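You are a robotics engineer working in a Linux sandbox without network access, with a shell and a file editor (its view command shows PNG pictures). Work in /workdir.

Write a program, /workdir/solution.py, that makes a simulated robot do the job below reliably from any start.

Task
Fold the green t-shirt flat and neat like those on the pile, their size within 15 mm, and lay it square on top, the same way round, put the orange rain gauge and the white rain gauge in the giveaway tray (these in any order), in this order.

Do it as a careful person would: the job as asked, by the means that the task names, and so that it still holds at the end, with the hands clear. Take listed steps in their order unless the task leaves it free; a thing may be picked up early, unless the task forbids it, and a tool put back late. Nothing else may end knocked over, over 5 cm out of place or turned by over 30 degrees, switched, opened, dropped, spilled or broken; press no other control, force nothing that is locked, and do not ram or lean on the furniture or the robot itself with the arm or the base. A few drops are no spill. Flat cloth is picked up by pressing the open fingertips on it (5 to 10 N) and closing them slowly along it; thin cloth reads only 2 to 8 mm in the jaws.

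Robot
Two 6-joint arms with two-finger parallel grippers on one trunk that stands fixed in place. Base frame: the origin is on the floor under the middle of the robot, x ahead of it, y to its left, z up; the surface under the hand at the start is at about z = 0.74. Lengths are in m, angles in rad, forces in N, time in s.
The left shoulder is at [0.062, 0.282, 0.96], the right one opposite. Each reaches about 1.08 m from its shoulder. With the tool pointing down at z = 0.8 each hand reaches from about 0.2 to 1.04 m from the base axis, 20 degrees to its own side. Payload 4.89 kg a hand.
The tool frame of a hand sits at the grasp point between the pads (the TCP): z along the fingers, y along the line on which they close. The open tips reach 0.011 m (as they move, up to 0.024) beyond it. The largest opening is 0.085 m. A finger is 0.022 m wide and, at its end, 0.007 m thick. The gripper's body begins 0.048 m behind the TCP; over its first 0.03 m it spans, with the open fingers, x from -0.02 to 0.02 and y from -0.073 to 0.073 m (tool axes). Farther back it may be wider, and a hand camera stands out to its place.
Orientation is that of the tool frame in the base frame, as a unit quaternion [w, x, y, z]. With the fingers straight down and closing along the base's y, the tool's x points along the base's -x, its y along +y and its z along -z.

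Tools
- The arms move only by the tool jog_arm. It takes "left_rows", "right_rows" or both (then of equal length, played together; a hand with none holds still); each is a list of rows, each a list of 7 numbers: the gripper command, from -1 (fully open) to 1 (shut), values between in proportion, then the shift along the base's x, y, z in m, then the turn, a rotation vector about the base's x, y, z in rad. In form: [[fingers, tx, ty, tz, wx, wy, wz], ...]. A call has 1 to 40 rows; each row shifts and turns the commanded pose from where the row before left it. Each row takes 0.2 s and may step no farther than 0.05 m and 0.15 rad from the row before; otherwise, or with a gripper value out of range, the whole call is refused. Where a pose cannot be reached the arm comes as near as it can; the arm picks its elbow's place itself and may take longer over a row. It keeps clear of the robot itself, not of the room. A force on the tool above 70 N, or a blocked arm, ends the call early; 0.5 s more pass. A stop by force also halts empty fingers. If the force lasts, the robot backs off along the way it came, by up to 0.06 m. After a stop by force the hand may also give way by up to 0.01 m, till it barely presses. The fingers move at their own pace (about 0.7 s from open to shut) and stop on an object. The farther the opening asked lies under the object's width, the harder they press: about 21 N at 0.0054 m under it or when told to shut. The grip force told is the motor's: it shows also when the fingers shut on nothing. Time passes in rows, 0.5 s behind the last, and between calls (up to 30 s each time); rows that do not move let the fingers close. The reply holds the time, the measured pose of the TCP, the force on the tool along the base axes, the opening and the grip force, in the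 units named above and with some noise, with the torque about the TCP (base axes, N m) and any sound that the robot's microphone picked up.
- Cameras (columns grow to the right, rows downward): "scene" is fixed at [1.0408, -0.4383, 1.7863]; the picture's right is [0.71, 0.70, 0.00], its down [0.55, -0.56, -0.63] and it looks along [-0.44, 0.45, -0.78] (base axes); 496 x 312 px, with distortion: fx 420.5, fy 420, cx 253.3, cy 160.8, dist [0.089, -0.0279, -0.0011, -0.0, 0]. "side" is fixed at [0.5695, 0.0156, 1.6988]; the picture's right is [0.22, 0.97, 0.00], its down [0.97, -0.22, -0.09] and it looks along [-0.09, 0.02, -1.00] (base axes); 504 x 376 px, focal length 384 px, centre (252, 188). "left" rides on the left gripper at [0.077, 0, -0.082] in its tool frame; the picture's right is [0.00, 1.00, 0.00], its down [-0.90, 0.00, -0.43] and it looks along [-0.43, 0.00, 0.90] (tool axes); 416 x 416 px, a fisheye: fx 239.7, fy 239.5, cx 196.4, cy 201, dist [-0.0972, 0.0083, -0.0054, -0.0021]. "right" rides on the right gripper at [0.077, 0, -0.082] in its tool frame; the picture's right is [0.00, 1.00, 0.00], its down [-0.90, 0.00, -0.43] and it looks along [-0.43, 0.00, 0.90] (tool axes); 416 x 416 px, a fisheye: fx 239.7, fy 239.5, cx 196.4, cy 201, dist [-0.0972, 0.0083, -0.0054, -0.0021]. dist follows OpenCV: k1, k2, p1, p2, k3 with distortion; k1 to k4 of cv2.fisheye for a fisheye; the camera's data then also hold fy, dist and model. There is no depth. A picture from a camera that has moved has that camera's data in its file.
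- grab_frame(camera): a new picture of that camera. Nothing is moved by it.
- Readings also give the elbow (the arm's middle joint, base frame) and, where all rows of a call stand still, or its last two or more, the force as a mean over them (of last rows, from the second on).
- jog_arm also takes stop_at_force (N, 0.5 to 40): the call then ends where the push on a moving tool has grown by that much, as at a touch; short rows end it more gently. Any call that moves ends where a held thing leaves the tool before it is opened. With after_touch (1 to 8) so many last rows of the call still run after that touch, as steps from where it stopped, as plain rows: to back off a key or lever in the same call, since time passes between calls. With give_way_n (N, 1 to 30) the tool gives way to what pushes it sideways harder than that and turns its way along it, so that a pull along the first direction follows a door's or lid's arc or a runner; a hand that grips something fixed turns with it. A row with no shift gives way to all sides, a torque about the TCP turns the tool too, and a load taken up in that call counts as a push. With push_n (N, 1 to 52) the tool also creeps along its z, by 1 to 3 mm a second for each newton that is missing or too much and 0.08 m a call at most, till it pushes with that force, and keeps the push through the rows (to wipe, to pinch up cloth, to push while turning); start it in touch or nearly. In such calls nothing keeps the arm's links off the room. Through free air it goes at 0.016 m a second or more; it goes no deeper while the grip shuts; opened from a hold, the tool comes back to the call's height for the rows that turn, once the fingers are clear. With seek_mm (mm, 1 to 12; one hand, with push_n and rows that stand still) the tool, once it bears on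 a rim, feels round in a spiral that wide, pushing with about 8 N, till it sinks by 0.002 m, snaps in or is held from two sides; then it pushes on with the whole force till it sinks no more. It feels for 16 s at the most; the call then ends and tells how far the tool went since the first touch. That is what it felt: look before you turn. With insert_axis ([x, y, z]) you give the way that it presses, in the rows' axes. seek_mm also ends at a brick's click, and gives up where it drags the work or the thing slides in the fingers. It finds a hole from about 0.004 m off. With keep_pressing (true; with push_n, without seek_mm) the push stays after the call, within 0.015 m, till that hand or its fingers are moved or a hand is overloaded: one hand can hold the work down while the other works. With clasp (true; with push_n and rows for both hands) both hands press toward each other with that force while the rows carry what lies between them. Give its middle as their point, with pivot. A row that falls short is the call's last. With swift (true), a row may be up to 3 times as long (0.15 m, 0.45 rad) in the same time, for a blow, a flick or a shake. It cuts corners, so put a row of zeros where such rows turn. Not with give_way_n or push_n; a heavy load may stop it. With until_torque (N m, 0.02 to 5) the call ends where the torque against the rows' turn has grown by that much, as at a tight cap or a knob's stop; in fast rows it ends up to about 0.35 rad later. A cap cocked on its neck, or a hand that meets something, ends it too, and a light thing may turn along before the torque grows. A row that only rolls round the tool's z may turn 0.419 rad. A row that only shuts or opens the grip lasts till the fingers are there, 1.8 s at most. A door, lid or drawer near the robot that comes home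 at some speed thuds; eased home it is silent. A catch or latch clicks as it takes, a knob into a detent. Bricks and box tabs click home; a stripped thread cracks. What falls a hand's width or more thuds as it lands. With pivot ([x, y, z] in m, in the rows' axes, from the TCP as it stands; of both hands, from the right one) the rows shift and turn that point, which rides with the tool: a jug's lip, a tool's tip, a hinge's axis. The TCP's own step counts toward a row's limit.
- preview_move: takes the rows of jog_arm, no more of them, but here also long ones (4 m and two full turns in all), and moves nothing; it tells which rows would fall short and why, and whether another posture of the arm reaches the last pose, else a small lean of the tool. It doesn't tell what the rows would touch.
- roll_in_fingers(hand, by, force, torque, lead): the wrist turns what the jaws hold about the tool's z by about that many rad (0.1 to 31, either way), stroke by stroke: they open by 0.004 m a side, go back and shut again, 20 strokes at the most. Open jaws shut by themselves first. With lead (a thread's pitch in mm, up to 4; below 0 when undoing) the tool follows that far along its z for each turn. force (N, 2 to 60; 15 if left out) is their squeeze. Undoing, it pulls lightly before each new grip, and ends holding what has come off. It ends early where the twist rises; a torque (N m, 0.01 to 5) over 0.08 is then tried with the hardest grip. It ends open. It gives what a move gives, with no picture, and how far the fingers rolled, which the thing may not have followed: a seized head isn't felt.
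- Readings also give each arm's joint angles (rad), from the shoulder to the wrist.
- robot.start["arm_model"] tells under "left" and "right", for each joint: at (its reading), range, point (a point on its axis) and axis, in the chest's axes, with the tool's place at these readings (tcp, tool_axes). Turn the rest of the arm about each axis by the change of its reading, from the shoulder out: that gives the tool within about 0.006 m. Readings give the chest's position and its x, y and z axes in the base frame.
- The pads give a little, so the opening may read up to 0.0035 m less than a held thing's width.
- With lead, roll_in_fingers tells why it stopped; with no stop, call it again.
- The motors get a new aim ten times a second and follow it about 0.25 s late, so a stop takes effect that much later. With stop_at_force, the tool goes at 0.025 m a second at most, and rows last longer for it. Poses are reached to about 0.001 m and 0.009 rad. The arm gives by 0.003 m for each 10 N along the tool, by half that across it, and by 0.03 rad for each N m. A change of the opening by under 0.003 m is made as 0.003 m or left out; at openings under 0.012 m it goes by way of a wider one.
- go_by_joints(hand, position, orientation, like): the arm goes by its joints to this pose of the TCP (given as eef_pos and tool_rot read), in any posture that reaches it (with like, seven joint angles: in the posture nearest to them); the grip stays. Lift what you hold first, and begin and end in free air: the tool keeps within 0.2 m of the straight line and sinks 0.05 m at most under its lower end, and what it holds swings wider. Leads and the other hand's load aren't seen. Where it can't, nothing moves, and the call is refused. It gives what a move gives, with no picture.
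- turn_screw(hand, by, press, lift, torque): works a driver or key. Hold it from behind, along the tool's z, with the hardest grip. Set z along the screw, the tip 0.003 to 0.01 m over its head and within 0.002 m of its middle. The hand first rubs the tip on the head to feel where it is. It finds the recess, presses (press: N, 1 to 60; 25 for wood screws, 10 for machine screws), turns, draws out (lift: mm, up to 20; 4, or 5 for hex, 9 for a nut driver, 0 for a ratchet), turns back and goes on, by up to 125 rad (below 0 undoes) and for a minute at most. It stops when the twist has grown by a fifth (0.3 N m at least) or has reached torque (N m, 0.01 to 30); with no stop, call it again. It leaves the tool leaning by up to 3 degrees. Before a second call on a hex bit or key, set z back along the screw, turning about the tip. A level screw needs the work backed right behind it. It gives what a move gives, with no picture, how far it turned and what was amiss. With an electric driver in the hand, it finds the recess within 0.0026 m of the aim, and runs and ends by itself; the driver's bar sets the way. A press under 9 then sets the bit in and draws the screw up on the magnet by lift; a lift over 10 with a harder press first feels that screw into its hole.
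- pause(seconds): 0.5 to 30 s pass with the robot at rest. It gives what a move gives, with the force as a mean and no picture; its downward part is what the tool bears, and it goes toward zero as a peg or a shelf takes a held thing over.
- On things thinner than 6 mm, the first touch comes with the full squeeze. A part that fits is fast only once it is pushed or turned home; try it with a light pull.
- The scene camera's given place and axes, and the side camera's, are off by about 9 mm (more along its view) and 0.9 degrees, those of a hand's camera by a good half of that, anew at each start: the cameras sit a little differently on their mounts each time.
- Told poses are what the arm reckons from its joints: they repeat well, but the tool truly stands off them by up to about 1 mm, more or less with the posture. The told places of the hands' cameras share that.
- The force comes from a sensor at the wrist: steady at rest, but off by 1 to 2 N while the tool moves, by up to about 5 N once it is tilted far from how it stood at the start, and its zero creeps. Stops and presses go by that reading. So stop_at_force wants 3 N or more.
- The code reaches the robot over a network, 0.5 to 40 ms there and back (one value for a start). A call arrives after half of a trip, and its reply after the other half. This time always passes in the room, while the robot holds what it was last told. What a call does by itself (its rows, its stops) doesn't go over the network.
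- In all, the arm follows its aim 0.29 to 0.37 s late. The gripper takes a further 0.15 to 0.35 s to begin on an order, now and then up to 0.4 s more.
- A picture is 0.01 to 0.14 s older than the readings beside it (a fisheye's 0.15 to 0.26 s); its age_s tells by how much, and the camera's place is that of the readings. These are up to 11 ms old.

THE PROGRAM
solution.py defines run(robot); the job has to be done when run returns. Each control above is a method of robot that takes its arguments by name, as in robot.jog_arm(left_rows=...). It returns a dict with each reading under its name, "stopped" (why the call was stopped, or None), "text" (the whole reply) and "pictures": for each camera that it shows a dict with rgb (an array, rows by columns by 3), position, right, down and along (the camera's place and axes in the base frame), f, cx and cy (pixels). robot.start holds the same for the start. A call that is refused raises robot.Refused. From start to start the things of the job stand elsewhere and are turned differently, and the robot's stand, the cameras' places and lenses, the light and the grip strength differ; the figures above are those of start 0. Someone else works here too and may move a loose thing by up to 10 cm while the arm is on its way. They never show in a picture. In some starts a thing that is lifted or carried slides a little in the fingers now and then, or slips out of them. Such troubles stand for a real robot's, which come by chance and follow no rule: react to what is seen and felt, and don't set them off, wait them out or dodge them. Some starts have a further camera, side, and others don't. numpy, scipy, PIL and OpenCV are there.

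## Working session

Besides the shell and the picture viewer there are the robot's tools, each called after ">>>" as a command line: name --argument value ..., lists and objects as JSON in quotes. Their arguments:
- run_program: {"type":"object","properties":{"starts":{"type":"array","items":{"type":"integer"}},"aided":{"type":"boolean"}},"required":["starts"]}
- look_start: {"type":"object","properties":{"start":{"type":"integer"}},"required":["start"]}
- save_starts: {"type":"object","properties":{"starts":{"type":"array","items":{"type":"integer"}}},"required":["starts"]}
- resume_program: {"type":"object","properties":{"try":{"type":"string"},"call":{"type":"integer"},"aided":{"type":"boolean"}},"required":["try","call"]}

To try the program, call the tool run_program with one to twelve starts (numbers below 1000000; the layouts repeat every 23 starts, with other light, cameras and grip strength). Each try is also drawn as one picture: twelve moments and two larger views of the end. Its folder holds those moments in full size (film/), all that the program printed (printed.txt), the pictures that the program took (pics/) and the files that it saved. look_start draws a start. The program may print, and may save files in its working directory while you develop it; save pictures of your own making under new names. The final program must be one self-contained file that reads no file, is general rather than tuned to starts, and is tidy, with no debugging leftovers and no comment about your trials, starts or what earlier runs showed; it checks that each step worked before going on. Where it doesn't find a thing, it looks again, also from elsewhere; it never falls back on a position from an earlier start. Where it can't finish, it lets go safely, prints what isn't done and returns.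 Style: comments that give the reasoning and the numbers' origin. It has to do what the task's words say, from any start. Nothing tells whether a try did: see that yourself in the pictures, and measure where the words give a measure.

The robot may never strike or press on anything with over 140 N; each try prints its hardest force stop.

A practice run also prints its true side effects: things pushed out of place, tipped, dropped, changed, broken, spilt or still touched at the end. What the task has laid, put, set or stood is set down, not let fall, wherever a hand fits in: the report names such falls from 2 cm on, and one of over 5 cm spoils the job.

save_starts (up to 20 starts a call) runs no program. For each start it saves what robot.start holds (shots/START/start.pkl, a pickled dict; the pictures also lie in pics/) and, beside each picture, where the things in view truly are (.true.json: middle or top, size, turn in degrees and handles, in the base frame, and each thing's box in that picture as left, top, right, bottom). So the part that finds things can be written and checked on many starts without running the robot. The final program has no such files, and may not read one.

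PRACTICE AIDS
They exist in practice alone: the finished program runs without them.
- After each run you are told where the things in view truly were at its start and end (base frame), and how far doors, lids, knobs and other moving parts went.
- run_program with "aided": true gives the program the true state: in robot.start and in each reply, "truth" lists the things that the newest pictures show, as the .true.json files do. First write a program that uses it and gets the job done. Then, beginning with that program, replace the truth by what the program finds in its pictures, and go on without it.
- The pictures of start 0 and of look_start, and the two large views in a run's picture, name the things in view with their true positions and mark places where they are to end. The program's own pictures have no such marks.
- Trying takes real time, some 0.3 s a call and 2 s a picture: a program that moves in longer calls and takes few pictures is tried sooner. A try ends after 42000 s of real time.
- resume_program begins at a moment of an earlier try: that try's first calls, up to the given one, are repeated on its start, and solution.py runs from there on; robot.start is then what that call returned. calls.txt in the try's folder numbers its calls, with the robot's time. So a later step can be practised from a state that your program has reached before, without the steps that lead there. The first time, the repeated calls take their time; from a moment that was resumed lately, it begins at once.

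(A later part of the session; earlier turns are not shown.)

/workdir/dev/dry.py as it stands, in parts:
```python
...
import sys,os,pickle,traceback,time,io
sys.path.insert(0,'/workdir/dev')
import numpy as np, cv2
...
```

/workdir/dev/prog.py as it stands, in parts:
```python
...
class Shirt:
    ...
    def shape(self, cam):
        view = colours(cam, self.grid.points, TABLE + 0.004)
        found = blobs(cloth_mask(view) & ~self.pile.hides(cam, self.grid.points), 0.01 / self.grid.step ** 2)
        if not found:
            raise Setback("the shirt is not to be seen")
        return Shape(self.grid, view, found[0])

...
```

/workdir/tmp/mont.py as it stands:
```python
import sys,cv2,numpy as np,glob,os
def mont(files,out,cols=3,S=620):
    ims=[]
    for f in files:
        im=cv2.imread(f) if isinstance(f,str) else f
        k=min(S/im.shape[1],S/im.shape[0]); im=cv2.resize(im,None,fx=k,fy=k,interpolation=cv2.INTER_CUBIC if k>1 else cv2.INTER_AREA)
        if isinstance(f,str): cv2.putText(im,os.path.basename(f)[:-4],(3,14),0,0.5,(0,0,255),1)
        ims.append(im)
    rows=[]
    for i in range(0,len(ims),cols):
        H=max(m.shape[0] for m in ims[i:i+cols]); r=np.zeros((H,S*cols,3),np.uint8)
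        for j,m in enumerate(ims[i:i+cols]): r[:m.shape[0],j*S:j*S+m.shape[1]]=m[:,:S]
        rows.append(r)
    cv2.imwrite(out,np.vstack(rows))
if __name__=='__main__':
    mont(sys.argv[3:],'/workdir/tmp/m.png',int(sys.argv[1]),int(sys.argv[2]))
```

>>> run_program --starts '[2,5,19,20,8,3]' --aided true

```text
start 2: the program ran to its end; ended at 493 s after 320 calls; force stops 0; side effects: none; picture: runs/021_start2/film.png
truly, at the start (base frame, m): green t-shirt middle [0.826, -0.377, 0.766], its own corners (two of the hem, then the upper outer ends) [[0.784, -0.418, 0.746], [0.791, -0.365, 0.742], [0.848, -0.404, 0.741], [0.771, -0.241, 0.747]], the middle of its top edge [0.849, -0.326, 0.742], 20% lying open; orange rain gauge middle [0.942, 0.064, 0.788], turned -45.0 degrees; giveaway tray top [0.768, 0.021, 0.744], turned -89.0 degrees; white rain gauge middle [0.899, -0.088, 0.788], turned -13.0 degrees; giveaway tray middle [0.768, 0.021, 0.76], turned -89.0 degrees
truly, at the end (base frame, m): green t-shirt middle [0.857, -0.701, 0.813], its own corners (two of the hem, then the upper outer ends) [[0.983, -0.704, 0.804], [0.934, -0.756, 0.804], [0.908, -0.675, 0.803], [0.862, -0.747, 0.818]], the middle of its top edge [0.981, -0.731, 0.807], 29% lying open; orange rain gauge middle [0.815, 0.094, 0.792], turned -151.0 degrees; giveaway tray top [0.781, 0.134, 0.744], turned -83.0 degrees; white rain gauge middle [0.745, 0.153, 0.766], turned 1.0 degrees; folded green t-shirt middle [0.865, -0.707, 0.792], turned -109.0 degrees; folded green t-shirt middle [0.868, -0.664, 0.75], turned -111.0 degrees; folded green t-shirt middle [0.871, -0.708, 0.771], turned -108.0 degrees; giveaway tray middle [0.781, 0.134, 0.76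], turned -83.0 degrees

start 5: the program ran to its end; ended at 344 s after 181 calls; force stops 0; side effects: none; picture: runs/021_start5/film.png
truly, at the start (base frame, m): green t-shirt middle [0.924, -0.192, 0.766], its own corners (two of the hem, then the upper outer ends) [[0.865, -0.201, 0.746], [0.901, -0.162, 0.742], [0.925, -0.227, 0.741], [0.957, -0.05, 0.747]], the middle of its top edge [0.972, -0.164, 0.742], 20% lying open; orange rain gauge middle [0.752, 0.37, 0.788], turned -165.0 degrees; giveaway tray top [0.766, 0.077, 0.744], turned -77.0 degrees; white rain gauge middle [0.922, 0.323, 0.788], turned -155.0 degrees
truly, at the end (base frame, m): green t-shirt middle [0.752, 0.001, 0.759], its own corners (two of the hem, then the upper outer ends) [[0.827, -0.039, 0.745], [0.81, -0.169, 0.753], [0.823, 0.051, 0.749], [0.703, 0.137, 0.745]], the middle of its top edge [0.837, 0.105, 0.754], 28% lying open; orange rain gauge middle [0.83, 0.495, 0.788], turned -165.0 degrees; giveaway tray top [0.685, 0.474, 0.744], turned -90.0 degrees; white rain gauge middle [0.904, 0.495, 0.788], turned -155.0 degrees; giveaway tray middle [0.685, 0.474, 0.76], turned -90.0 degrees; folded green t-shirt middle [0.936, -0.557, 0.771], turned -92.0 degrees; folded green t-shirt middle [0.931, -0.56, 0.792], turned -93.0 degrees; folded green t-shirt middle [0.93, -0.565, 0.75], turned -95.0 degrees

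start 19: the program ran to its end; ended at 375 s after 192 calls; force stops 0; side effects: none; picture: runs/021_start19/film.png
truly, at the start (base frame, m): green t-shirt middle [0.951, -0.34, 0.766], its own corners (two of the hem, then the upper outer ends) [[0.909, -0.382, 0.746], [0.916, -0.329, 0.742], [0.973, -0.367, 0.741], [0.894, -0.205, 0.747]], the middle of its top edge [0.974, -0.289, 0.742], 20% lying open; orange rain gauge middle [0.792, 0.138, 0.788], turned -138.0 degrees; giveaway tray top [0.813, -0.059, 0.744], turned 168.0 degrees; white rain gauge middle [0.901, 0.107, 0.788], turned -134.0 degrees; giveaway tray middle [0.813, -0.059, 0.76], turned 168.0 degrees
truly, at the end (base frame, m): green t-shirt middle [0.848, -0.083, 0.761], its own corners (two of the hem, then the upper outer ends) [[0.788, -0.162, 0.742], [0.777, 0.037, 0.761], [0.838, 0.065, 0.749], [0.789, -0.179, 0.761]], the middle of its top edge [0.904, -0.053, 0.758], 22% lying open; orange rain gauge middle [0.875, 0.402, 0.788], turned -139.0 degrees; giveaway tray top [0.729, 0.382, 0.744], turned 180.0 degrees; white rain gauge middle [0.949, 0.402, 0.788], turned -134.0 degrees; folded green t-shirt middle [0.926, -0.691, 0.792], turned -71.0 degrees; folded green t-shirt middle [0.93, -0.683, 0.771], turned -70.0 degrees; folded green t-shirt middle [0.928, -0.688, 0.75], turned -73.0 degrees

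start 20: the program ran to its end; ended at 337 s after 190 calls; force stops 0; side effects: none; picture: runs/021_start20/film.png
truly, at the start (base frame, m): green t-shirt middle [0.891, 0.088, 0.766], its own corners (two of the hem, then the upper outer ends) [[0.841, 0.055, 0.746], [0.858, 0.106, 0.742], [0.907, 0.057, 0.741], [0.863, 0.231, 0.747]], the middle of its top edge [0.923, 0.133, 0.742], 20% lying open; orange rain gauge middle [0.773, 0.302, 0.788], turned 61.0 degrees; giveaway tray top [0.725, 0.464, 0.744], turned -90.0 degrees; white rain gauge middle [0.917, 0.445, 0.788], turned 84.0 degrees; giveaway tray middle [0.725, 0.464, 0.76], turned -90.0 degrees
truly, at the end (base frame, m): green t-shirt middle [0.812, 0.073, 0.761], its own corners (two of the hem, then the upper outer ends) [[0.86, 0.051, 0.743], [0.748, 0.176, 0.741], [0.834, 0.256, 0.741], [0.795, -0.083, 0.772]], the middle of its top edge [0.859, 0.095, 0.756], 28% lying open; orange rain gauge middle [0.905, 0.751, 0.788], turned 61.0 degrees; giveaway tray top [0.682, 0.73, 0.744], turned -90.0 degrees; white rain gauge middle [0.83, 0.751, 0.788], turned 84.0 degrees; giveaway tray middle [0.682, 0.73, 0.76], turned -90.0 degrees; folded green t-shirt middle [0.929, -0.367, 0.771], turned -97.0 degrees; folded green t-shirt middle [0.925, -0.366, 0.792], turned -99.0 degrees; folded green t-shirt middle [0.923, -0.375, 0.75], turned -100.0 degrees

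start 8: the program ran to its end; ended at 334 s after 197 calls; force stops 0; side effects: show pile was pushed out of place; picture: runs/021_start8/film.png
truly, at the start (base frame, m): green t-shirt middle [0.48, -0.209, 0.766], its own corners (two of the hem, then the upper outer ends) [[0.425, -0.232, 0.746], [0.451, -0.185, 0.742], [0.489, -0.243, 0.741], [0.479, -0.063, 0.747]], the middle of its top edge [0.52, -0.171, 0.742], 20% lying open; orange rain gauge middle [0.666, -0.016, 0.788], turned -6.0 degrees; giveaway tray top [0.501, 0.221, 0.744], turned 179.0 degrees; white rain gauge middle [0.566, -0.039, 0.788], turned 158.0 degrees; giveaway tray middle [0.501, 0.221, 0.76], turned 179.0 degrees; brochure box middle [0.845, 0.27, 0.785], turned -86.0 degrees; sticker box middle [0.845, 0.05, 0.765], turned -97.0 degrees
truly, at the end (base frame, m): green t-shirt middle [0.44, 0.022, 0.747], its own corners (two of the hem, then the upper outer ends) [[0.606, -0.097, 0.742], [0.264, -0.096, 0.749], [0.265, -0.023, 0.741], [0.633, 0.03, 0.741]], the middle of its top edge [0.443, -0.102, 0.748], 50% lying open; orange rain gauge middle [0.481, 0.444, 0.788], turned -5.0 degrees; giveaway tray top [0.335, 0.424, 0.744], turned 180.0 degrees; white rain gauge middle [0.556, 0.444, 0.788], turned 157.0 degrees; folded green t-shirt middle [0.458, -0.427, 0.792], turned -107.0 degrees; folded green t-shirt middle [0.461, -0.432, 0.771], turned -105.0 degrees; folded green t-shirt middle [0.453, -0.434, 0.75], turned -108.0 degrees; giveaway tray middle [0.335, 0.424, 0.76], turned 180.0 degrees

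start 3: the program ran to its end; ended at 336 s after 185 calls; force stops 0; side effects: none; picture: runs/021_start3/film.png
truly, at the start (base frame, m): green t-shirt middle [0.64, -0.207, 0.766], its own corners (two of the hem, then the upper outer ends) [[0.592, -0.243, 0.746], [0.606, -0.191, 0.742], [0.658, -0.236, 0.741], [0.601, -0.066, 0.747]], the middle of its top edge [0.669, -0.159, 0.742], 20% lying open; orange rain gauge middle [0.77, 0.05, 0.788], turned -114.0 degrees; giveaway tray top [0.524, 0.135, 0.744], turned -73.0 degrees; white rain gauge middle [0.667, 0.138, 0.788], turned 42.0 degrees; giveaway tray middle [0.524, 0.135, 0.76], turned -73.0 degrees
truly, at the end (base frame, m): green t-shirt middle [0.669, -0.041, 0.763], its own corners (two of the hem, then the upper outer ends) [[0.659, 0.076, 0.741], [0.608, 0.073, 0.755], [0.606, -0.154, 0.748], [0.645, 0.085, 0.784]], the middle of its top edge [0.618, -0.082, 0.795], 22% lying open; orange rain gauge middle [0.71, 0.459, 0.788], turned -109.0 degrees; giveaway tray top [0.487, 0.439, 0.744], turned -90.0 degrees; white rain gauge middle [0.634, 0.459, 0.788], turned 42.0 degrees; folded green t-shirt middle [0.644, -0.696, 0.792], turned -64.0 degrees; folded green t-shirt middle [0.646, -0.69, 0.771], turned -63.0 degrees; folded green t-shirt middle [0.644, -0.698, 0.75], turned -65.0 degrees
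```

```bash
cd /workdir; for s in 2 5 19 20 8 3; do echo "== $s"; grep -v "^  jog\|^GAUGE\|^TRAY\|^SHIRT" runs/021_start$s/log.txt | grep -v "^ \|^Once" | cut -c1-200 | head -40; done
```

```text
== 2
TABLE 0.5480000000000004 0.4440000000000001
PILE 0.863-0.696j -0.488 err ('0.002-0.002j', '-0.017') home None
CAL right 0.840-0.677j [ 2.282  1.543 -4.167 -0.03   1.23  -7.267]
PILE 0.862-0.694j -0.472 err ('0.001+0.000j', '-0.001') home None
CAL left 0.942+0.064j [ 1.29   5.721  7.346 -0.171  7.062  3.973]
SETBACK ('the shirt is not to be seen',) halve>shake_out>shape
SETBACK ('no free sleeve shows beside the hem',) halve>shake_out
HALF ok below 0.039 bow 0.0013 skew -0.006 [0.235 0.244 0.24  0.237]
PILE 0.863-0.694j -0.478 err ('0.002+0.000j', '-0.007') home None
HALF ok below 0.039 bow 0.0013 skew -0.006 [0.235 0.244 0.24  0.237]
SLIDE to 0.848-0.254j -0.40
PILE 0.849-0.269j -0.403 err ('0.001+0.000j', '-0.002') home ('0.863-0.694j', '-0.478')
HALF ok below 0.038 bow 0.0014 skew -0.004 [0.235 0.245 0.24  0.236]
FLAW None
RESULT laid corners [ 0.108+0.109j -0.121+0.107j -0.124-0.095j  0.097-0.103j] sides [0.212 0.229 0.202 0.221] own [0.112+0.044j 0.081-0.023j 0.03 +0.045j 0.011-0.038j 0.118+0.016j] top 0.835 pile seen
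OUTLINE x -0.125 0.122 y -0.099 0.112 letters ('-0.079+0.007j', '0.036') mark -0.024+0.008j
PILE 0.849-0.269j -0.403 err ('0.001+0.000j', '-0.001') home ('0.863-0.694j', '-0.478')
PILE 0.766-0.626j -0.496 err ('0.000-0.000j', '-0.007') home ('0.863-0.694j', '-0.478')
PILE 0.871-0.674j -0.285 err ('0.000-0.000j', '-0.006') home ('0.863-0.694j', '-0.478')
PILE 0.865-0.707j -0.336 err ('-0.000-0.000j', '-0.004') home ('0.863-0.694j', '-0.478')
RESULT home corners [ 0.109+0.106j -0.12 +0.107j -0.125-0.096j  0.098-0.104j] sides [0.21  0.23  0.202 0.223] own [0.111+0.041j 0.081-0.024j 0.03 +0.044j 0.01 -0.039j 0.117+0.015j] top 0.833 pile seen
OUTLINE x -0.125 0.121 y -0.099 0.118 letters ('-0.080+0.006j', '0.038') mark -0.024+0.008j
SETBACK ('the fingers missed the white gauge',) fill_tray>put_in_tray>carry_gauge
The shirt is on the pile and both gauges are in the tray.
== 5
TABLE 0.5990000000000004 0.5400000000000003
PILE 0.925-0.566j -0.058 err ('-0.006-0.006j', '-0.005') home None
CAL right 0.904-0.554j [ 5.231  0.513 10.643  0.347  7.379 -2.791]
PILE 0.932-0.560j -0.052 err ('0.001+0.000j', '0.001') home None
CAL left 0.752+0.370j [-0.938  1.477 -5.565  2.497  4.721  4.908]
SETBACK ('the shirt hung short, so it was not held by a free tip',) halve>shake_out
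SETBACK ('the shirt is not to be seen',) halve>look>shape
SETBACK ('no free sleeve shows beside the hem',) halve>shake_out
SETBACK ('no free sleeve shows beside the hem',) halve>shake_out
SETBACK ('no free sleeve shows beside the hem',) halve>shake_out
SETBACK ('the shirt hung short, so it was not held by a free tip',) halve>shake_out
CRASH Traceback (most recent call last):
TimeoutError

== 19
TABLE 0.6440000000000005 0.4470000000000001
PILE 0.928-0.695j 0.332 err ('0.002-0.004j', '0.001') home None
CAL right 0.899-0.695j [ 3.479 -3.342  4.142  2.569  7.496  1.846]
PILE 0.927-0.690j 0.335 err ('0.001+0.001j', '0.004') home None
CAL left 0.792+0.138j [ 0.209 10.854  7.917 -0.388  2.549 -6.13 ]
SETBACK ('the shirt is not to be seen',) halve>shake_out>shape
SETBACK ('the shirt is not to be seen',) halve>look>shape
SETBACK ('no free sleeve shows beside the hem',) halve>shake_out
SETBACK ('the shirt hung short, so it was not held by a free tip',) halve>shake_out
SETBACK ('no free sleeve shows beside the hem',) halve>shake_out
SETBACK ('the shirt hung short, so it was not held by a free tip',) halve>shake_out
SETBACK ('no free sleeve shows beside the hem',) halve>shake_out
CRASH Traceback (most recent call last):
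TimeoutError

== 20
TABLE 0.5990000000000004 0.7950000000000004
PILE 0.931-0.363j -0.156 err ('0.006+0.003j', '0.001') home None
CAL right 0.899-0.356j [ -0.111  -2.955  -5.576  -0.538  -1.344 -10.179]
PILE 0.926-0.365j -0.145 err ('0.001+0.001j', '0.012') home None
CAL left 0.772+0.302j [-8.788  0.506 -2.977 -7.822  2.434 -0.889]
SETBACK ('a pose is out of reach',) halve>shake_out
SETBACK ('the shirt is not to be seen',) halve>look>shape
SETBACK ('a pose is out of reach',) halve>shake_out
SETBACK ('a pose is out of reach',) halve>shake_out
SETBACK ('a pose is out of reach',) halve>shake_out
SETBACK ('a pose is out of reach',) halve>shake_out
SETBACK ('a pose is out of reach',) halve>shake_out
SETBACK ('a pose is out of reach',) halve>shake_out
SETBACK ('a pose is out of reach',) halve>shake_out
SETBACK ('a pose is out of reach',) halve>shake_out
SETBACK ('a pose is out of reach',) halve>shake_out
SETBACK ('a pose is out of reach',) halve>shake_out
SETBACK ('a pose is out of reach',) halve>shake_out
CRASH Traceback (most recent call last):
TimeoutError

== 8
TABLE 0.20300000000000007 0.48900000000000016
PILE 0.463-0.720j 0.395 err ('-0.003+0.000j', '-0.006') home None
CAL right 0.439-0.725j [-1.284  3.665 -6.944 -5.503  3.835 -0.613]
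PILE 0.465-0.720j 0.396 err ('-0.001+0.000j', '-0.006') home None
CAL left None [0. 0. 0. 0. 0. 0.]
CAL left 0.567-0.039j [-0.59   6.404 -1.014  1.14  12.757  4.104]
SETBACK ('the shirt hung short, so it was not held by a free tip',) halve>shake_out
SETBACK ('no free sleeve shows beside the hem',) halve>shake_out
SETBACK ('no free sleeve shows beside the hem',) halve>shake_out
SETBACK ('the shirt hung short, so it was not held by a free tip',) halve>shake_out
HALF ok below 0.040 bow 0.0015 skew -0.002 [0.233 0.248 0.247 0.24 ]
PILE 0.465-0.720j 0.397 err ('-0.001+0.000j', '-0.004') home None
HALF ok below 0.040 bow 0.0015 skew -0.002 [0.233 0.248 0.247 0.24 ]
SLIDE to 0.460-0.420j -0.30
PILE 0.458-0.426j -0.294 err ('-0.000+0.001j', '0.002') home ('0.465-0.720j', '0.397')
CRASH Traceback (most recent call last):
TimeoutError

== 3
TABLE 0.40400000000000025 0.5040000000000002
PILE 0.647-0.697j 0.464 err ('0.003-0.001j', '0.010') home None
CAL right 0.618-0.703j [ 0.923 -0.719  3.345 11.319 -2.947  4.125]
PILE 0.644-0.696j 0.464 err ('-0.000+0.000j', '0.010') home None
CAL left 0.770+0.050j [-4.09   1.824  7.144 -2.945  3.033 -1.78 ]
SETBACK ('the fingers missed the orange gauge',) set_aside>carry_gauge
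SETBACK ('the shirt hung short, so it was not held by a free tip',) halve>shake_out
SETBACK ('no free sleeve shows beside the hem',) halve>shake_out
SETBACK ('no free sleeve shows beside the hem',) halve>shake_out
SETBACK ('the shirt hung short, so it was not held by a free tip',) halve>shake_out
SETBACK ('no free sleeve shows beside the hem',) halve>shake_out
CRASH Traceback (most recent call last):
TimeoutError
```

```bash
cd /workdir; python - <<'EOF'
import sys,glob; sys.path.insert(0,'tmp')
from mont import mont
F=[]
for s in (3,8,5,2):
    F+=sorted(glob.glob(f'runs/021_start{s}/v*.png'))[1:6]
mont(F,'tmp/m.png',5,390)
EOF
for s in 3 8; do grep "halve\|SHIRT" runs/021_start$s/log.txt | cut -c1-220 | head -14; done; grep -A8 "SHIRT fold_shirt open 0.2" runs/017_start9/log.txt | cut -c1-220
```

```text
SHIRT look open 0.2 own [[0.592, -0.243, 0.746], [0.606, -0.191, 0.742], [0.658, -0.236, 0.741], [0.601, -0.066, 0.747]] neck [0.669, -0.159, 0.742] top 0.82
  jog#101 t=114.9 halve>look>view>travel L [0.604 0.42  1.04 ] 0.0853 R [ 0.653 -0.2    1.13 ] 0.0853 F 1 1  
SHIRT halve open 0.2 own [[0.592, -0.243, 0.746], [0.606, -0.191, 0.742], [0.658, -0.236, 0.741], [0.601, -0.066, 0.747]] neck [0.669, -0.159, 0.742] top 0.82
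  jog#103 t=120.3 halve>shake_out>pinch>travel L [0.604 0.42  1.04 ] 0.0853 R [ 0.729 -0.199  0.771] 0.0112 F 1 19  
  jog#104 t=127.0 halve>shake_out L [0.684 0.08  1.1  ] 0.0853 R [ 0.632 -0.399  0.971] 0.0105 F 1 0  
SHIRT shake_out open 0.13 own [[0.538, -0.276, 0.742], [0.627, -0.326, 0.741], [0.602, -0.376, 0.878], [0.562, -0.334, 0.79]] neck [0.602, -0.356, 0.91] top 0.978
SETBACK ('the shirt hung short, so it was not held by a free tip',) halve>shake_out
  jog#106 t=128.8 halve>put_down L [0.664 0.08  1.159] 0.0503 R [ 0.632 -0.399  0.971] 0.0105 F 0 1  
  jog#107 t=131.2 halve>put_down L [0.605 0.419 1.041] 0.0503 R [ 0.632 -0.399  0.971] 0.0105 F 1 1  
  jog#108 t=137.1 halve>put_down L [0.604 0.419 1.041] 0.0503 R [ 0.614 -0.15   0.782] 0.0105 F 1 6  
  jog#109 t=139.4 halve>put_down>release L [0.605 0.419 1.041] 0.0503 R [ 0.614 -0.151  0.865] 0.0384 F 1 1  
  jog#110 t=142.1 halve>look>view>travel L [0.603 0.421 1.04 ] 0.0503 R [ 0.654 -0.205  1.13 ] 0.0853 F 1 1  
SHIRT halve open 0.22 own [[0.535, 0.094, 0.747], [0.621, 0.055, 0.744], [0.589, -0.092, 0.786], [0.539, 0.011, 0.792]] neck [0.583, -0.09, 0.788] top 0.818
  jog#112 t=143.8 halve>look>view>travel L [0.604 0.42  1.04 ] 0.0503 R [ 0.568 -0.047  1.13 ] 0.0853 F 0 1  
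SHIRT look open 0.2 own [[0.425, -0.232, 0.746], [0.451, -0.185, 0.742], [0.489, -0.243, 0.741], [0.479, -0.063, 0.747]] neck [0.52, -0.171, 0.742] top 0.82
SHIRT look open 0.2 own [[0.425, -0.232, 0.746], [0.451, -0.185, 0.742], [0.489, -0.243, 0.741], [0.479, -0.063, 0.747]] neck [0.52, -0.171, 0.742] top 0.82
  jog#113 t=119.0 halve>look>view>travel L [0.5  0.42 1.04] 0.0852 R [ 0.495 -0.207  1.13 ] 0.0852 F 0 0  
SHIRT halve open 0.2 own [[0.425, -0.232, 0.746], [0.451, -0.185, 0.742], [0.489, -0.243, 0.741], [0.479, -0.063, 0.747]] neck [0.52, -0.171, 0.742] top 0.82
  jog#115 t=123.4 halve>shake_out>pinch>travel L [0.5  0.42 1.04] 0.0852 R [ 0.575 -0.18   0.766] 0.0048 F 0 12  
  jog#116 t=129.9 halve>shake_out L [0.483 0.08  1.1  ] 0.0852 R [ 0.432 -0.401  0.976] 0.0044 F 0 1  
SHIRT shake_out open 0.22 own [[0.44, -0.246, 0.749], [0.453, -0.202, 0.748], [0.395, -0.315, 0.766], [0.419, -0.35, 0.804]] neck [0.423, -0.402, 0.937] top 0.984
SETBACK ('the shirt hung short, so it was not held by a free tip',) halve>shake_out
  jog#118 t=131.9 halve>put_down L [0.463 0.08  1.16 ] 0.0504 R [ 0.432 -0.401  0.976] 0.0044 F 0 1  
  jog#119 t=133.3 halve>put_down L [0.5  0.42 1.04] 0.0504 R [ 0.433 -0.401  0.976] 0.0044 F 0 1  
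  jog#120 t=139.2 halve>put_down L [0.5   0.42  1.039] 0.0504 R [ 0.412 -0.151  0.78 ] 0.0044 F 1 1  
  jog#121 t=141.1 halve>put_down>release L [0.5   0.42  1.039] 0.0504 R [ 0.412 -0.15   0.864] 0.0376 F 0 1  
  jog#122 t=142.8 halve>look>view>travel L [0.5  0.42 1.04] 0.0504 R [ 0.494 -0.208  1.13 ] 0.0852 F 0 1  
SHIRT halve open 0.21 own [[0.399, 0.039, 0.752], [0.417, 0.057, 0.742], [0.339, 0.041, 0.783], [0.392, -0.029, 0.796]] neck [0.397, -0.141, 0.767] top 0.811
SHIRT fold_shirt open 0.2 own [[0.587, -0.245, 0.746], [0.619, -0.202, 0.742], [0.65, -0.264, 0.741], [0.663, -0.085, 0.747]] neck [0.689, -0.197, 0.742] top 0.82 {}
  jog t=66.1 (4.2, real 49) r [ 0.654 -0.095  0.766  1.455 -0.    -0.006] F[-2.9 -1.2 11.7] w0.0028 
  jog t=72.5 (6.4, real 129) l [ 0.629  0.08   1.099 -0.004  0.002  0.006] F[0.1 0.  0.1] w0.0348 r [ 0.579 -0.401  0.976  0.002  0.01   0.002] F[ 0.2 -0.1  0.3] w0.0028 
SHIRT shake_out open 0.37 own [[0.526, -0.228, 0.746], [0.602, 0.005, 0.742], [0.524, -0.119, 0.741], [0.587, -0.402, 0.968]] neck [0.599, -0.379, 0.742] top 0.974 {}
  jog t=77.0 (4.5, real 110) l [ 0.593 -0.004  0.766 -1.869  0.005  0.004] F[-1.2 -0.5 11.4] w0.0024 
  jog t=80.1 (3.1, real 86) l [ 0.449  0.161  1.135  0.04   0.002 -0.006] F[ 0.2  0.  -0.5] w0.0024 r [ 0.45  -0.26   1.14   0.036  0.    -0.004] F[ 0.5  0.2 -1.3] w0.0028 
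  jog t=83.3 (3.2, real 78) l [0.781 0.16  0.791 0.034 0.    0.   ] F[-0.3 -0.8  0.5] w0.0024 r [ 0.78  -0.26   0.791  0.036 -0.002  0.004] F[ 0.  -0.7 -0.6] w0.0028 
  jog t=85.4 (2.1, real 44) r [ 0.78  -0.26   0.875  0.036 -0.002  0.004] F[-0.9 -0.5 -0.9] w0.0380 
  jog t=86.2 (0.8, real 18) l [ 0.781  0.16   0.79   0.002  0.    -0.399] F[-0.1  0.3  0.3] w0.0024 
```

View /workdir/tmp/m.png

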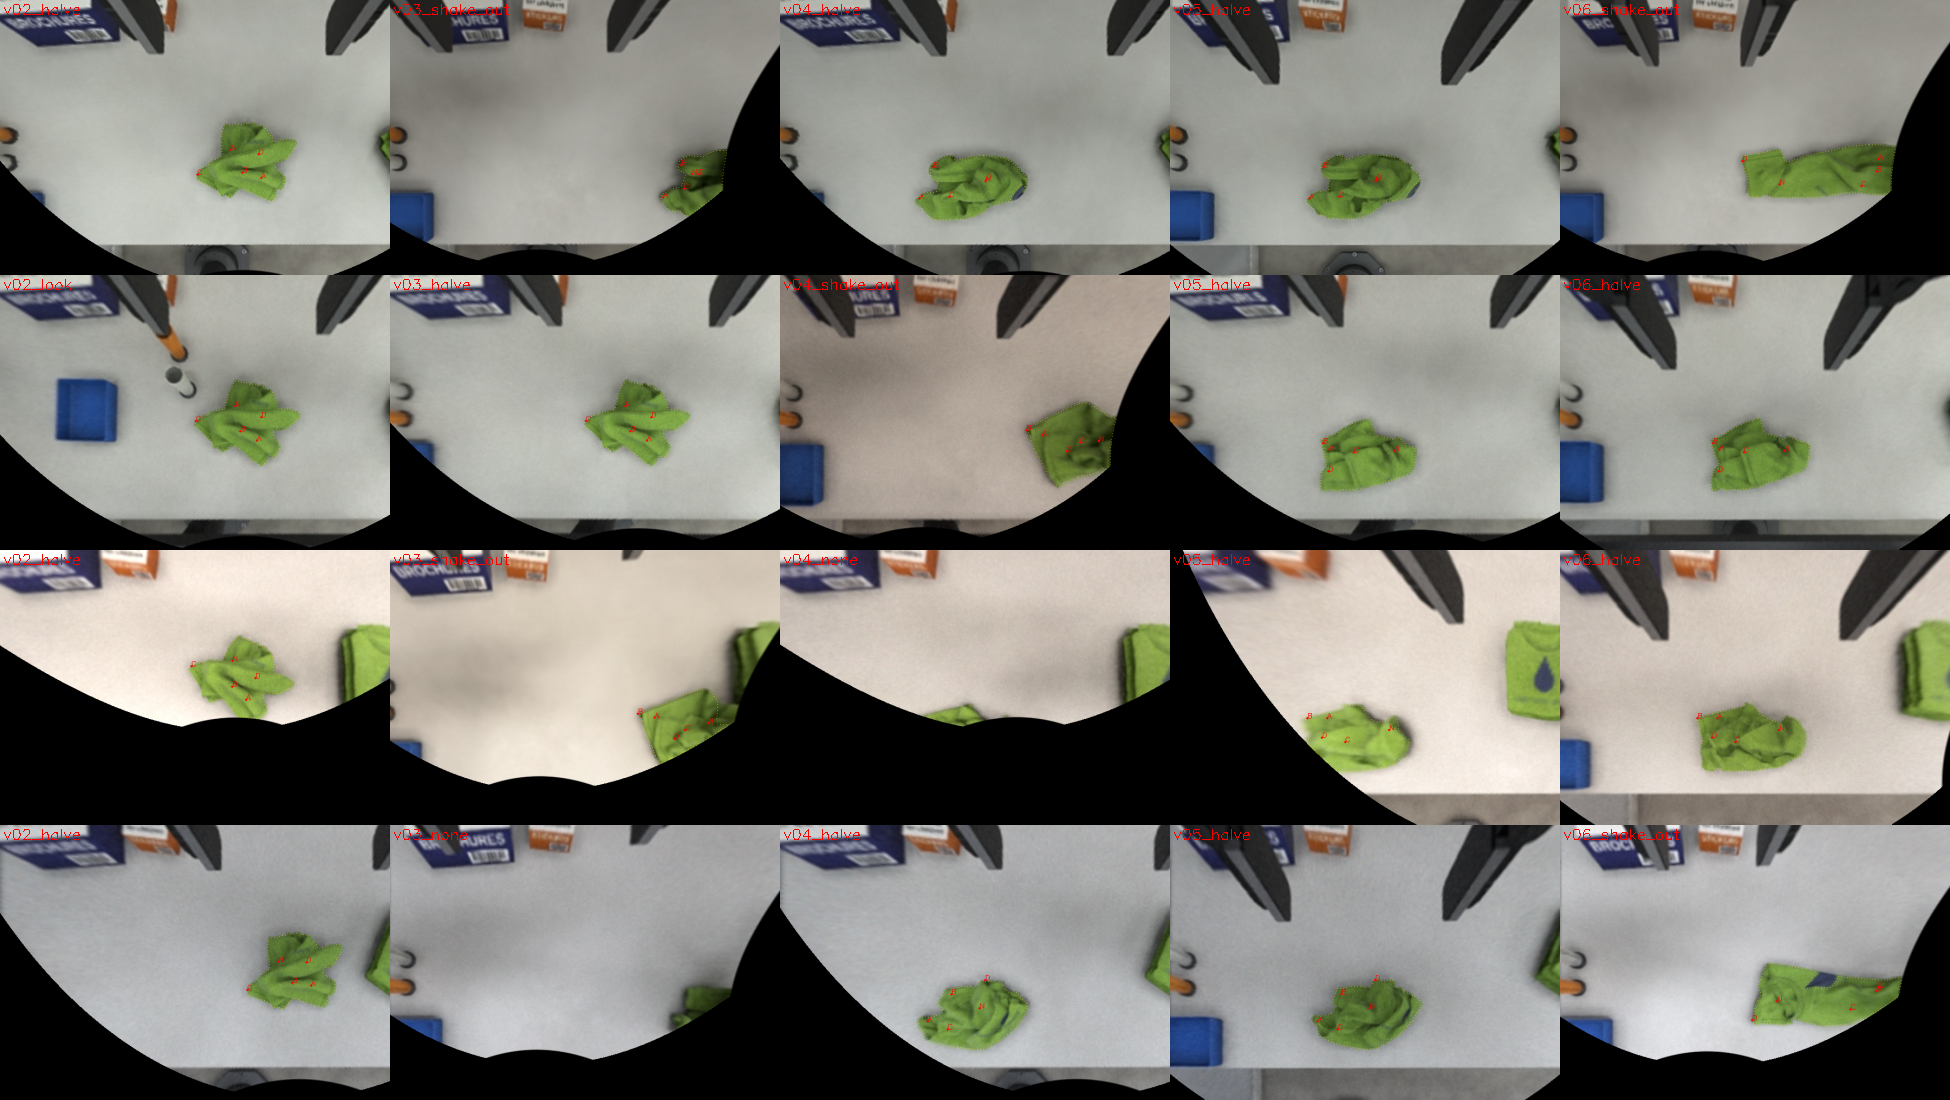

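```bash
cd /workdir; cat > tmp/seq.py <<'EOF'
"""seq.py run starts [keys] : cropped views in order, one block per start"""
import sys,glob,pickle,cv2,numpy as np; sys.path[:0]=['/workdir/tmp','/workdir/dev']
from mont import mont
run=sys.argv[1]; cols=int(sys.argv[3]) if len(sys.argv)>3 else 6; F=[]
for s in sys.argv[2].split(','):
    fs=[f for f in sorted(glob.glob(f'/workdir/runs/{run}_start{s}/v*.png')) if 'look' not in f and 'oblique' not in f and 'none' not in f]
    if len(sys.argv)>4: fs=eval('fs[%s]'%sys.argv[4])
    for f in fs:
        im=cv2.imread(f)
        if im.shape[1]>500: im=im[90:490,70:640]
        im=im.copy(); cv2.putText(im,s+':'+f.split('/')[-1][1:-4],(5,25),0,0.9,(0,0,255),2); F.append(im)
    F+=[np.zeros((10,500,3),'u1')]*(-len(F)%cols)
mont(F,'/workdir/tmp/m.png',cols,1980//cols)
EOF
python tmp/seq.py 021 3,8 5 2:; grep "SHIRT\|SETBACK" runs/021_start3/log.txt | cut -c1-170 | tail -22
```

```text
SHIRT halve open 0.2 own [[0.592, -0.243, 0.746], [0.606, -0.191, 0.742], [0.658, -0.236, 0.741], [0.601, -0.066, 0.747]] neck [0.669, -0.159, 0.742] top 0.82
SHIRT shake_out open 0.13 own [[0.538, -0.276, 0.742], [0.627, -0.326, 0.741], [0.602, -0.376, 0.878], [0.562, -0.334, 0.79]] neck [0.602, -0.356, 0.91] top 0.978
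SETBACK ('the shirt hung short, so it was not held by a free tip',) halve>shake_out
SHIRT halve open 0.22 own [[0.535, 0.094, 0.747], [0.621, 0.055, 0.744], [0.589, -0.092, 0.786], [0.539, 0.011, 0.792]] neck [0.583, -0.09, 0.788] top 0.818
SHIRT halve open 0.22 own [[0.535, 0.094, 0.747], [0.621, 0.055, 0.744], [0.589, -0.092, 0.786], [0.539, 0.011, 0.792]] neck [0.583, -0.09, 0.788] top 0.818
SHIRT shake_out open 0.26 own [[0.644, -0.402, 0.956], [0.61, -0.396, 0.742], [0.638, -0.024, 0.743], [0.569, -0.354, 0.741]] neck [0.573, -0.128, 0.745] top 0.975
SHIRT shake_out open 0.59 own [[0.835, -0.29, 0.742], [0.603, -0.093, 0.742], [0.82, 0.153, 0.774], [0.472, -0.139, 0.75]] neck [0.621, 0.107, 0.742] top 0.786
SETBACK ('no free sleeve shows beside the hem',) halve>shake_out
SHIRT halve open 0.29 own [[0.614, 0.235, 0.743], [0.593, 0.1, 0.754], [0.596, -0.155, 0.752], [0.591, 0.052, 0.741]] neck [0.54, -0.008, 0.759] top 0.808
SHIRT shake_out open 0.28 own [[0.643, -0.4, 0.959], [0.634, -0.353, 0.742], [0.522, -0.002, 0.76], [0.615, -0.305, 0.741]] neck [0.587, -0.079, 0.742] top 0.978
SHIRT shake_out open 0.5 own [[0.829, -0.282, 0.742], [0.628, -0.094, 0.741], [0.818, 0.153, 0.793], [0.512, -0.116, 0.742]] neck [0.655, 0.13, 0.742] top 0.797
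SETBACK ('no free sleeve shows beside the hem',) halve>shake_out
SHIRT halve open 0.28 own [[0.655, 0.1, 0.744], [0.777, 0.052, 0.742], [0.601, -0.189, 0.744], [0.606, 0.112, 0.741]] neck [0.574, 0.028, 0.756] top 0.814
SHIRT shake_out open 0.2 own [[0.555, -0.279, 0.772], [0.703, -0.191, 0.745], [0.552, -0.141, 0.762], [0.654, -0.39, 0.91]] neck [0.578, -0.332, 0.765] top 0.97
SETBACK ('the shirt hung short, so it was not held by a free tip',) halve>shake_out
SHIRT halve open 0.24 own [[0.528, -0.002, 0.742], [0.698, 0.122, 0.742], [0.533, 0.125, 0.754], [0.602, -0.112, 0.772]] neck [0.568, -0.033, 0.763] top 0.823
SHIRT shake_out open 0.25 own [[0.729, -0.036, 0.759], [0.699, -0.184, 0.774], [0.616, -0.4, 0.972], [0.66, -0.123, 0.741]] neck [0.749, -0.36, 0.76] top 0.982
SHIRT shake_out open 0.42 own [[0.859, 0.155, 0.778], [0.772, 0.064, 0.754], [0.91, -0.261, 0.763], [0.539, 0.035, 0.741]] neck [0.71, -0.151, 0.742] top 0.797
SHIRT halve open 0.71 own [[0.484, 0.249, 0.742], [0.729, 0.226, 0.742], [0.923, -0.062, 0.75], [0.415, -0.093, 0.741]] neck [0.677, -0.135, 0.742] top 0.779
SHIRT shake_out open 0.25 own [[0.653, -0.401, 0.955], [0.641, -0.289, 0.771], [0.535, -0.106, 0.753], [0.651, -0.299, 0.741]] neck [0.675, -0.149, 0.743] top 0.983
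SHIRT shake_out open 0.36 own [[0.835, -0.292, 0.744], [0.857, -0.009, 0.741], [0.825, 0.156, 0.76], [0.61, 0.001, 0.747]] neck [0.839, 0.172, 0.742] top 0.797
SETBACK ('no free sleeve shows beside the hem',) halve>shake_out
```

View /workdir/tmp/m.png

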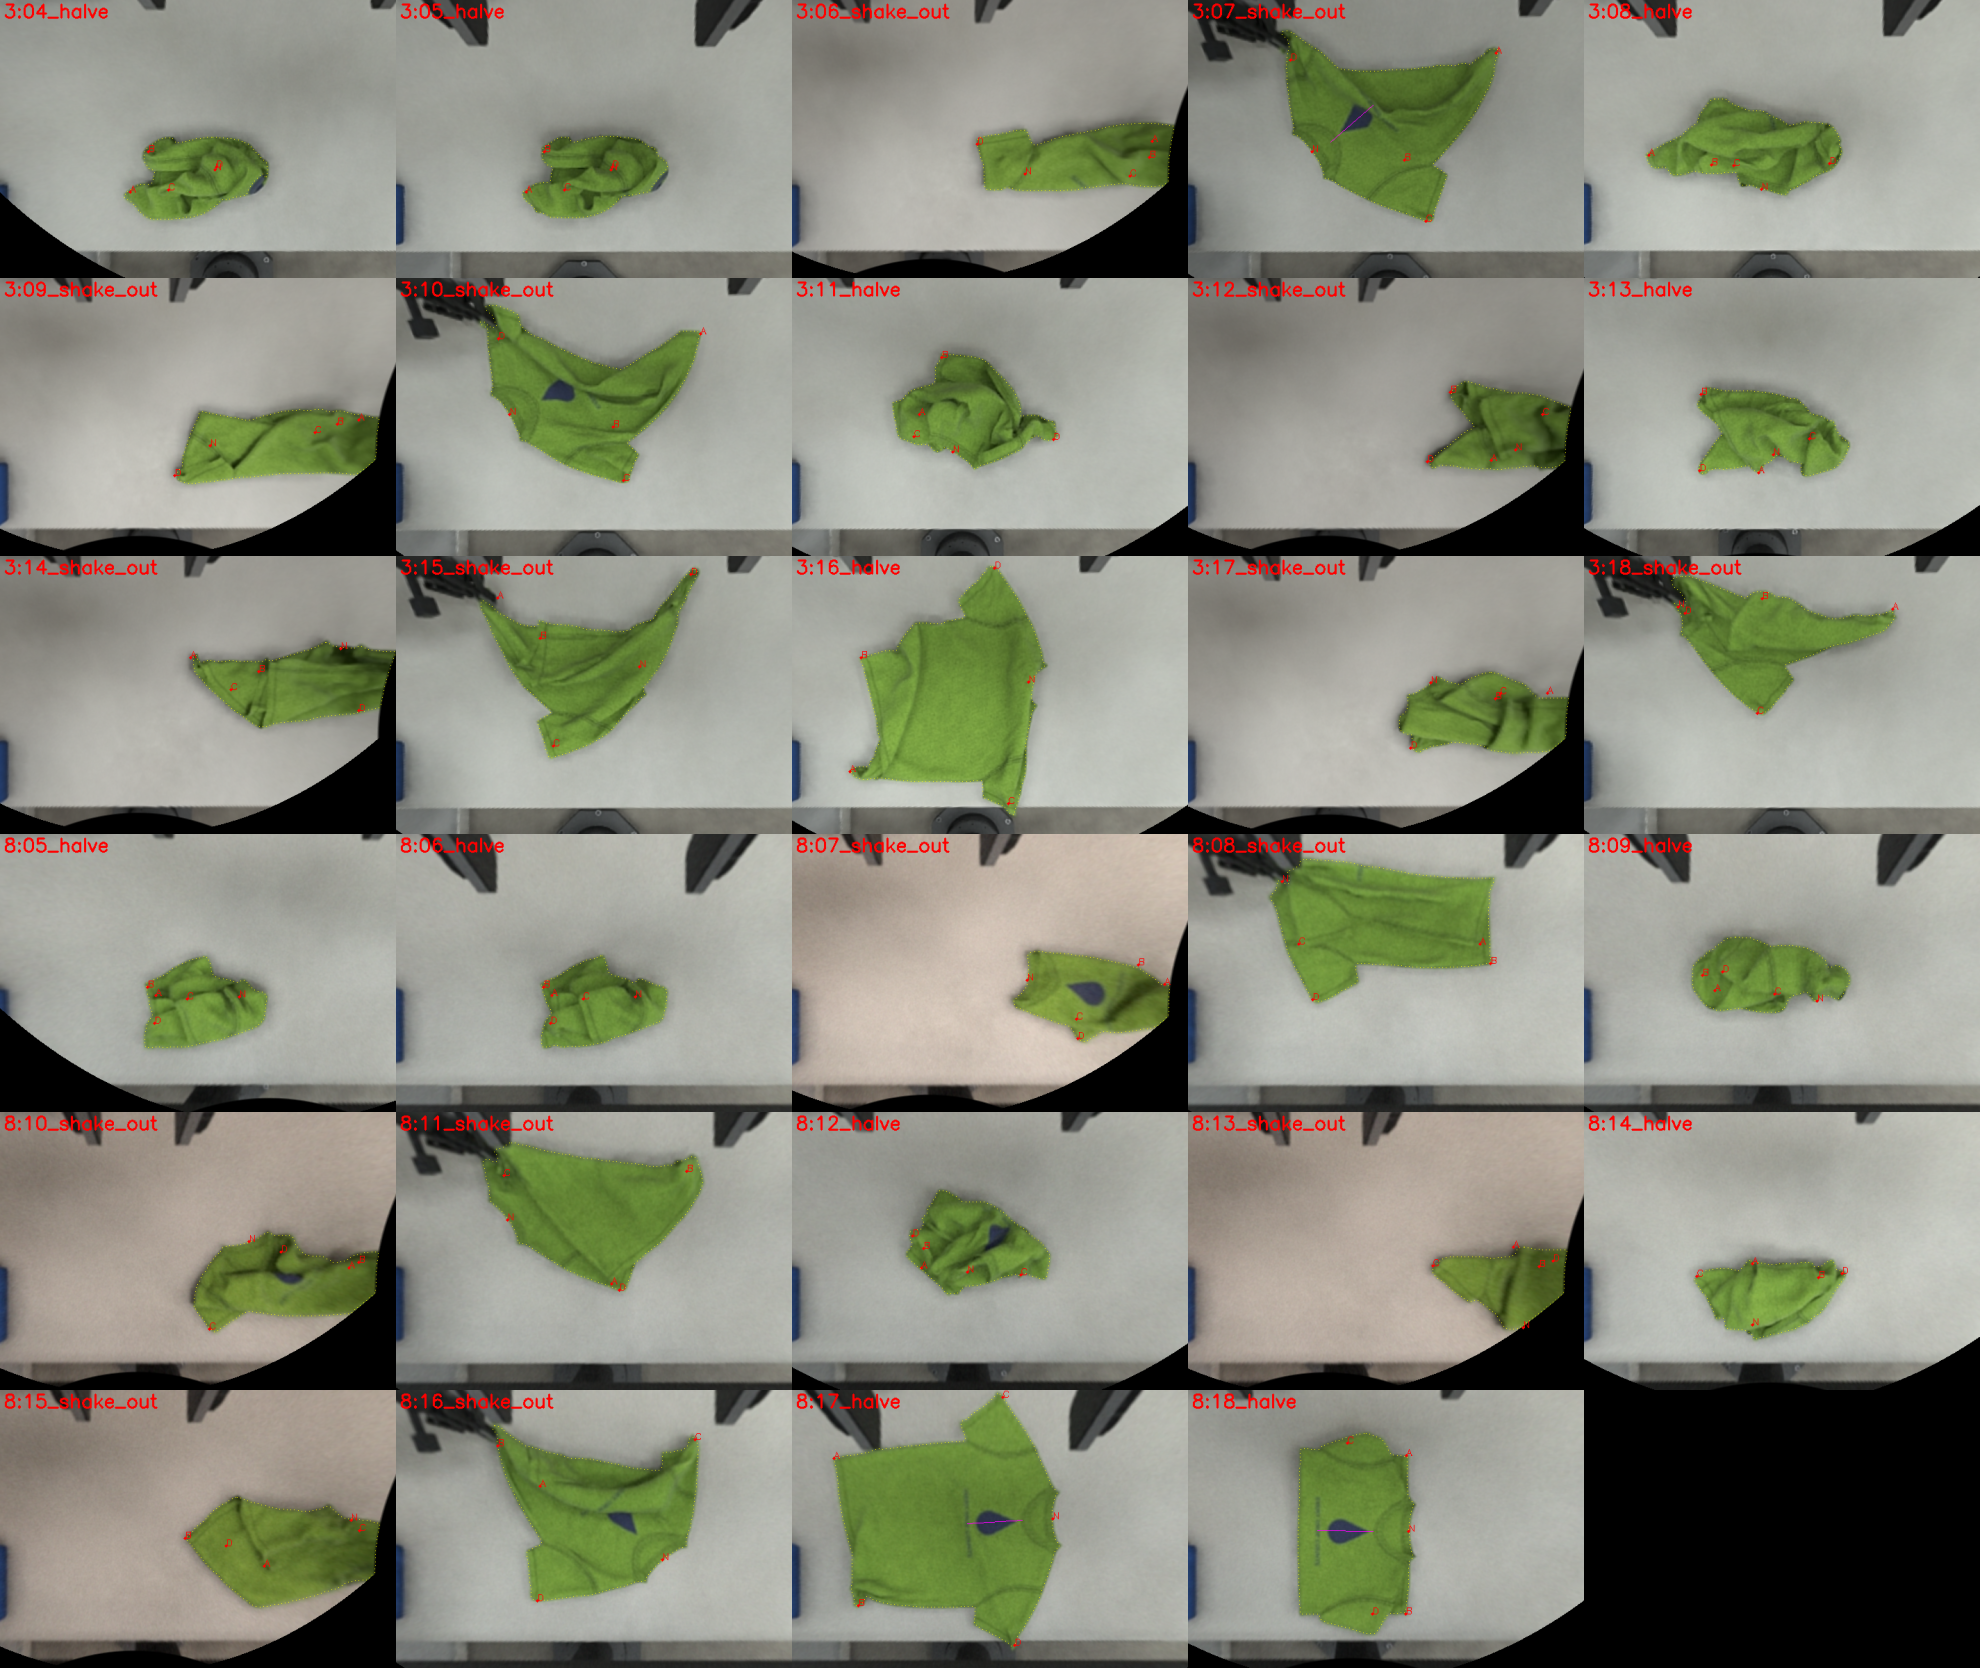

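```bash
cd /workdir; python tmp/seq.py 021 2,5,19 6 2:; grep "SHIRT\|SETBACK" runs/021_start19/log.txt | cut -c1-170 | tail -22 | head -12
```

```text
SHIRT halve open 0.18 own [[0.728, 0.043, 0.742], [0.75, -0.081, 0.742], [0.771, -0.124, 0.746], [0.755, -0.039, 0.755]] neck [0.777, -0.106, 0.771] top 0.831
SHIRT halve open 0.18 own [[0.728, 0.043, 0.742], [0.75, -0.081, 0.742], [0.771, -0.124, 0.746], [0.755, -0.039, 0.755]] neck [0.777, -0.106, 0.771] top 0.831
SHIRT shake_out open 0.3 own [[0.838, -0.435, 0.959], [0.815, -0.41, 0.741], [0.795, -0.038, 0.747], [0.799, -0.367, 0.742]] neck [0.792, -0.135, 0.742] top 0.97
SHIRT shake_out open 0.51 own [[1.035, -0.306, 0.742], [0.814, -0.133, 0.741], [1.012, 0.152, 0.752], [0.693, -0.143, 0.741]] neck [0.84, 0.099, 0.742] top 0.798
SETBACK ('no free sleeve shows beside the hem',) halve>shake_out
SHIRT halve open 0.28 own [[0.893, 0.039, 0.741], [0.811, 0.016, 0.757], [0.777, -0.147, 0.774], [0.792, 0.101, 0.751]] neck [0.764, -0.106, 0.755] top 0.8
SHIRT shake_out open 0.23 own [[0.833, -0.453, 0.859], [0.801, -0.379, 0.925], [0.723, -0.317, 0.741], [0.859, -0.261, 0.741]] neck [0.681, -0.231, 0.742] top 0.991
SETBACK ('the shirt hung short, so it was not held by a free tip',) halve>shake_out
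SHIRT halve open 0.27 own [[0.789, -0.139, 0.742], [0.783, -0.123, 0.791], [0.753, -0.014, 0.741], [0.86, 0.038, 0.741]] neck [0.695, 0.071, 0.743] top 0.813
SHIRT shake_out open 0.25 own [[0.909, -0.215, 0.742], [0.8, -0.148, 0.751], [0.763, -0.339, 0.741], [0.83, -0.403, 0.773]] neck [0.801, -0.44, 0.917] top 0.967
SHIRT shake_out open 0.42 own [[0.774, -0.002, 0.742], [1.006, 0.128, 0.785], [0.945, -0.024, 0.752], [1.04, -0.121, 0.788]] neck [0.997, -0.287, 0.744] top 0.794
SETBACK ('no free sleeve shows beside the hem',) halve>shake_out
```

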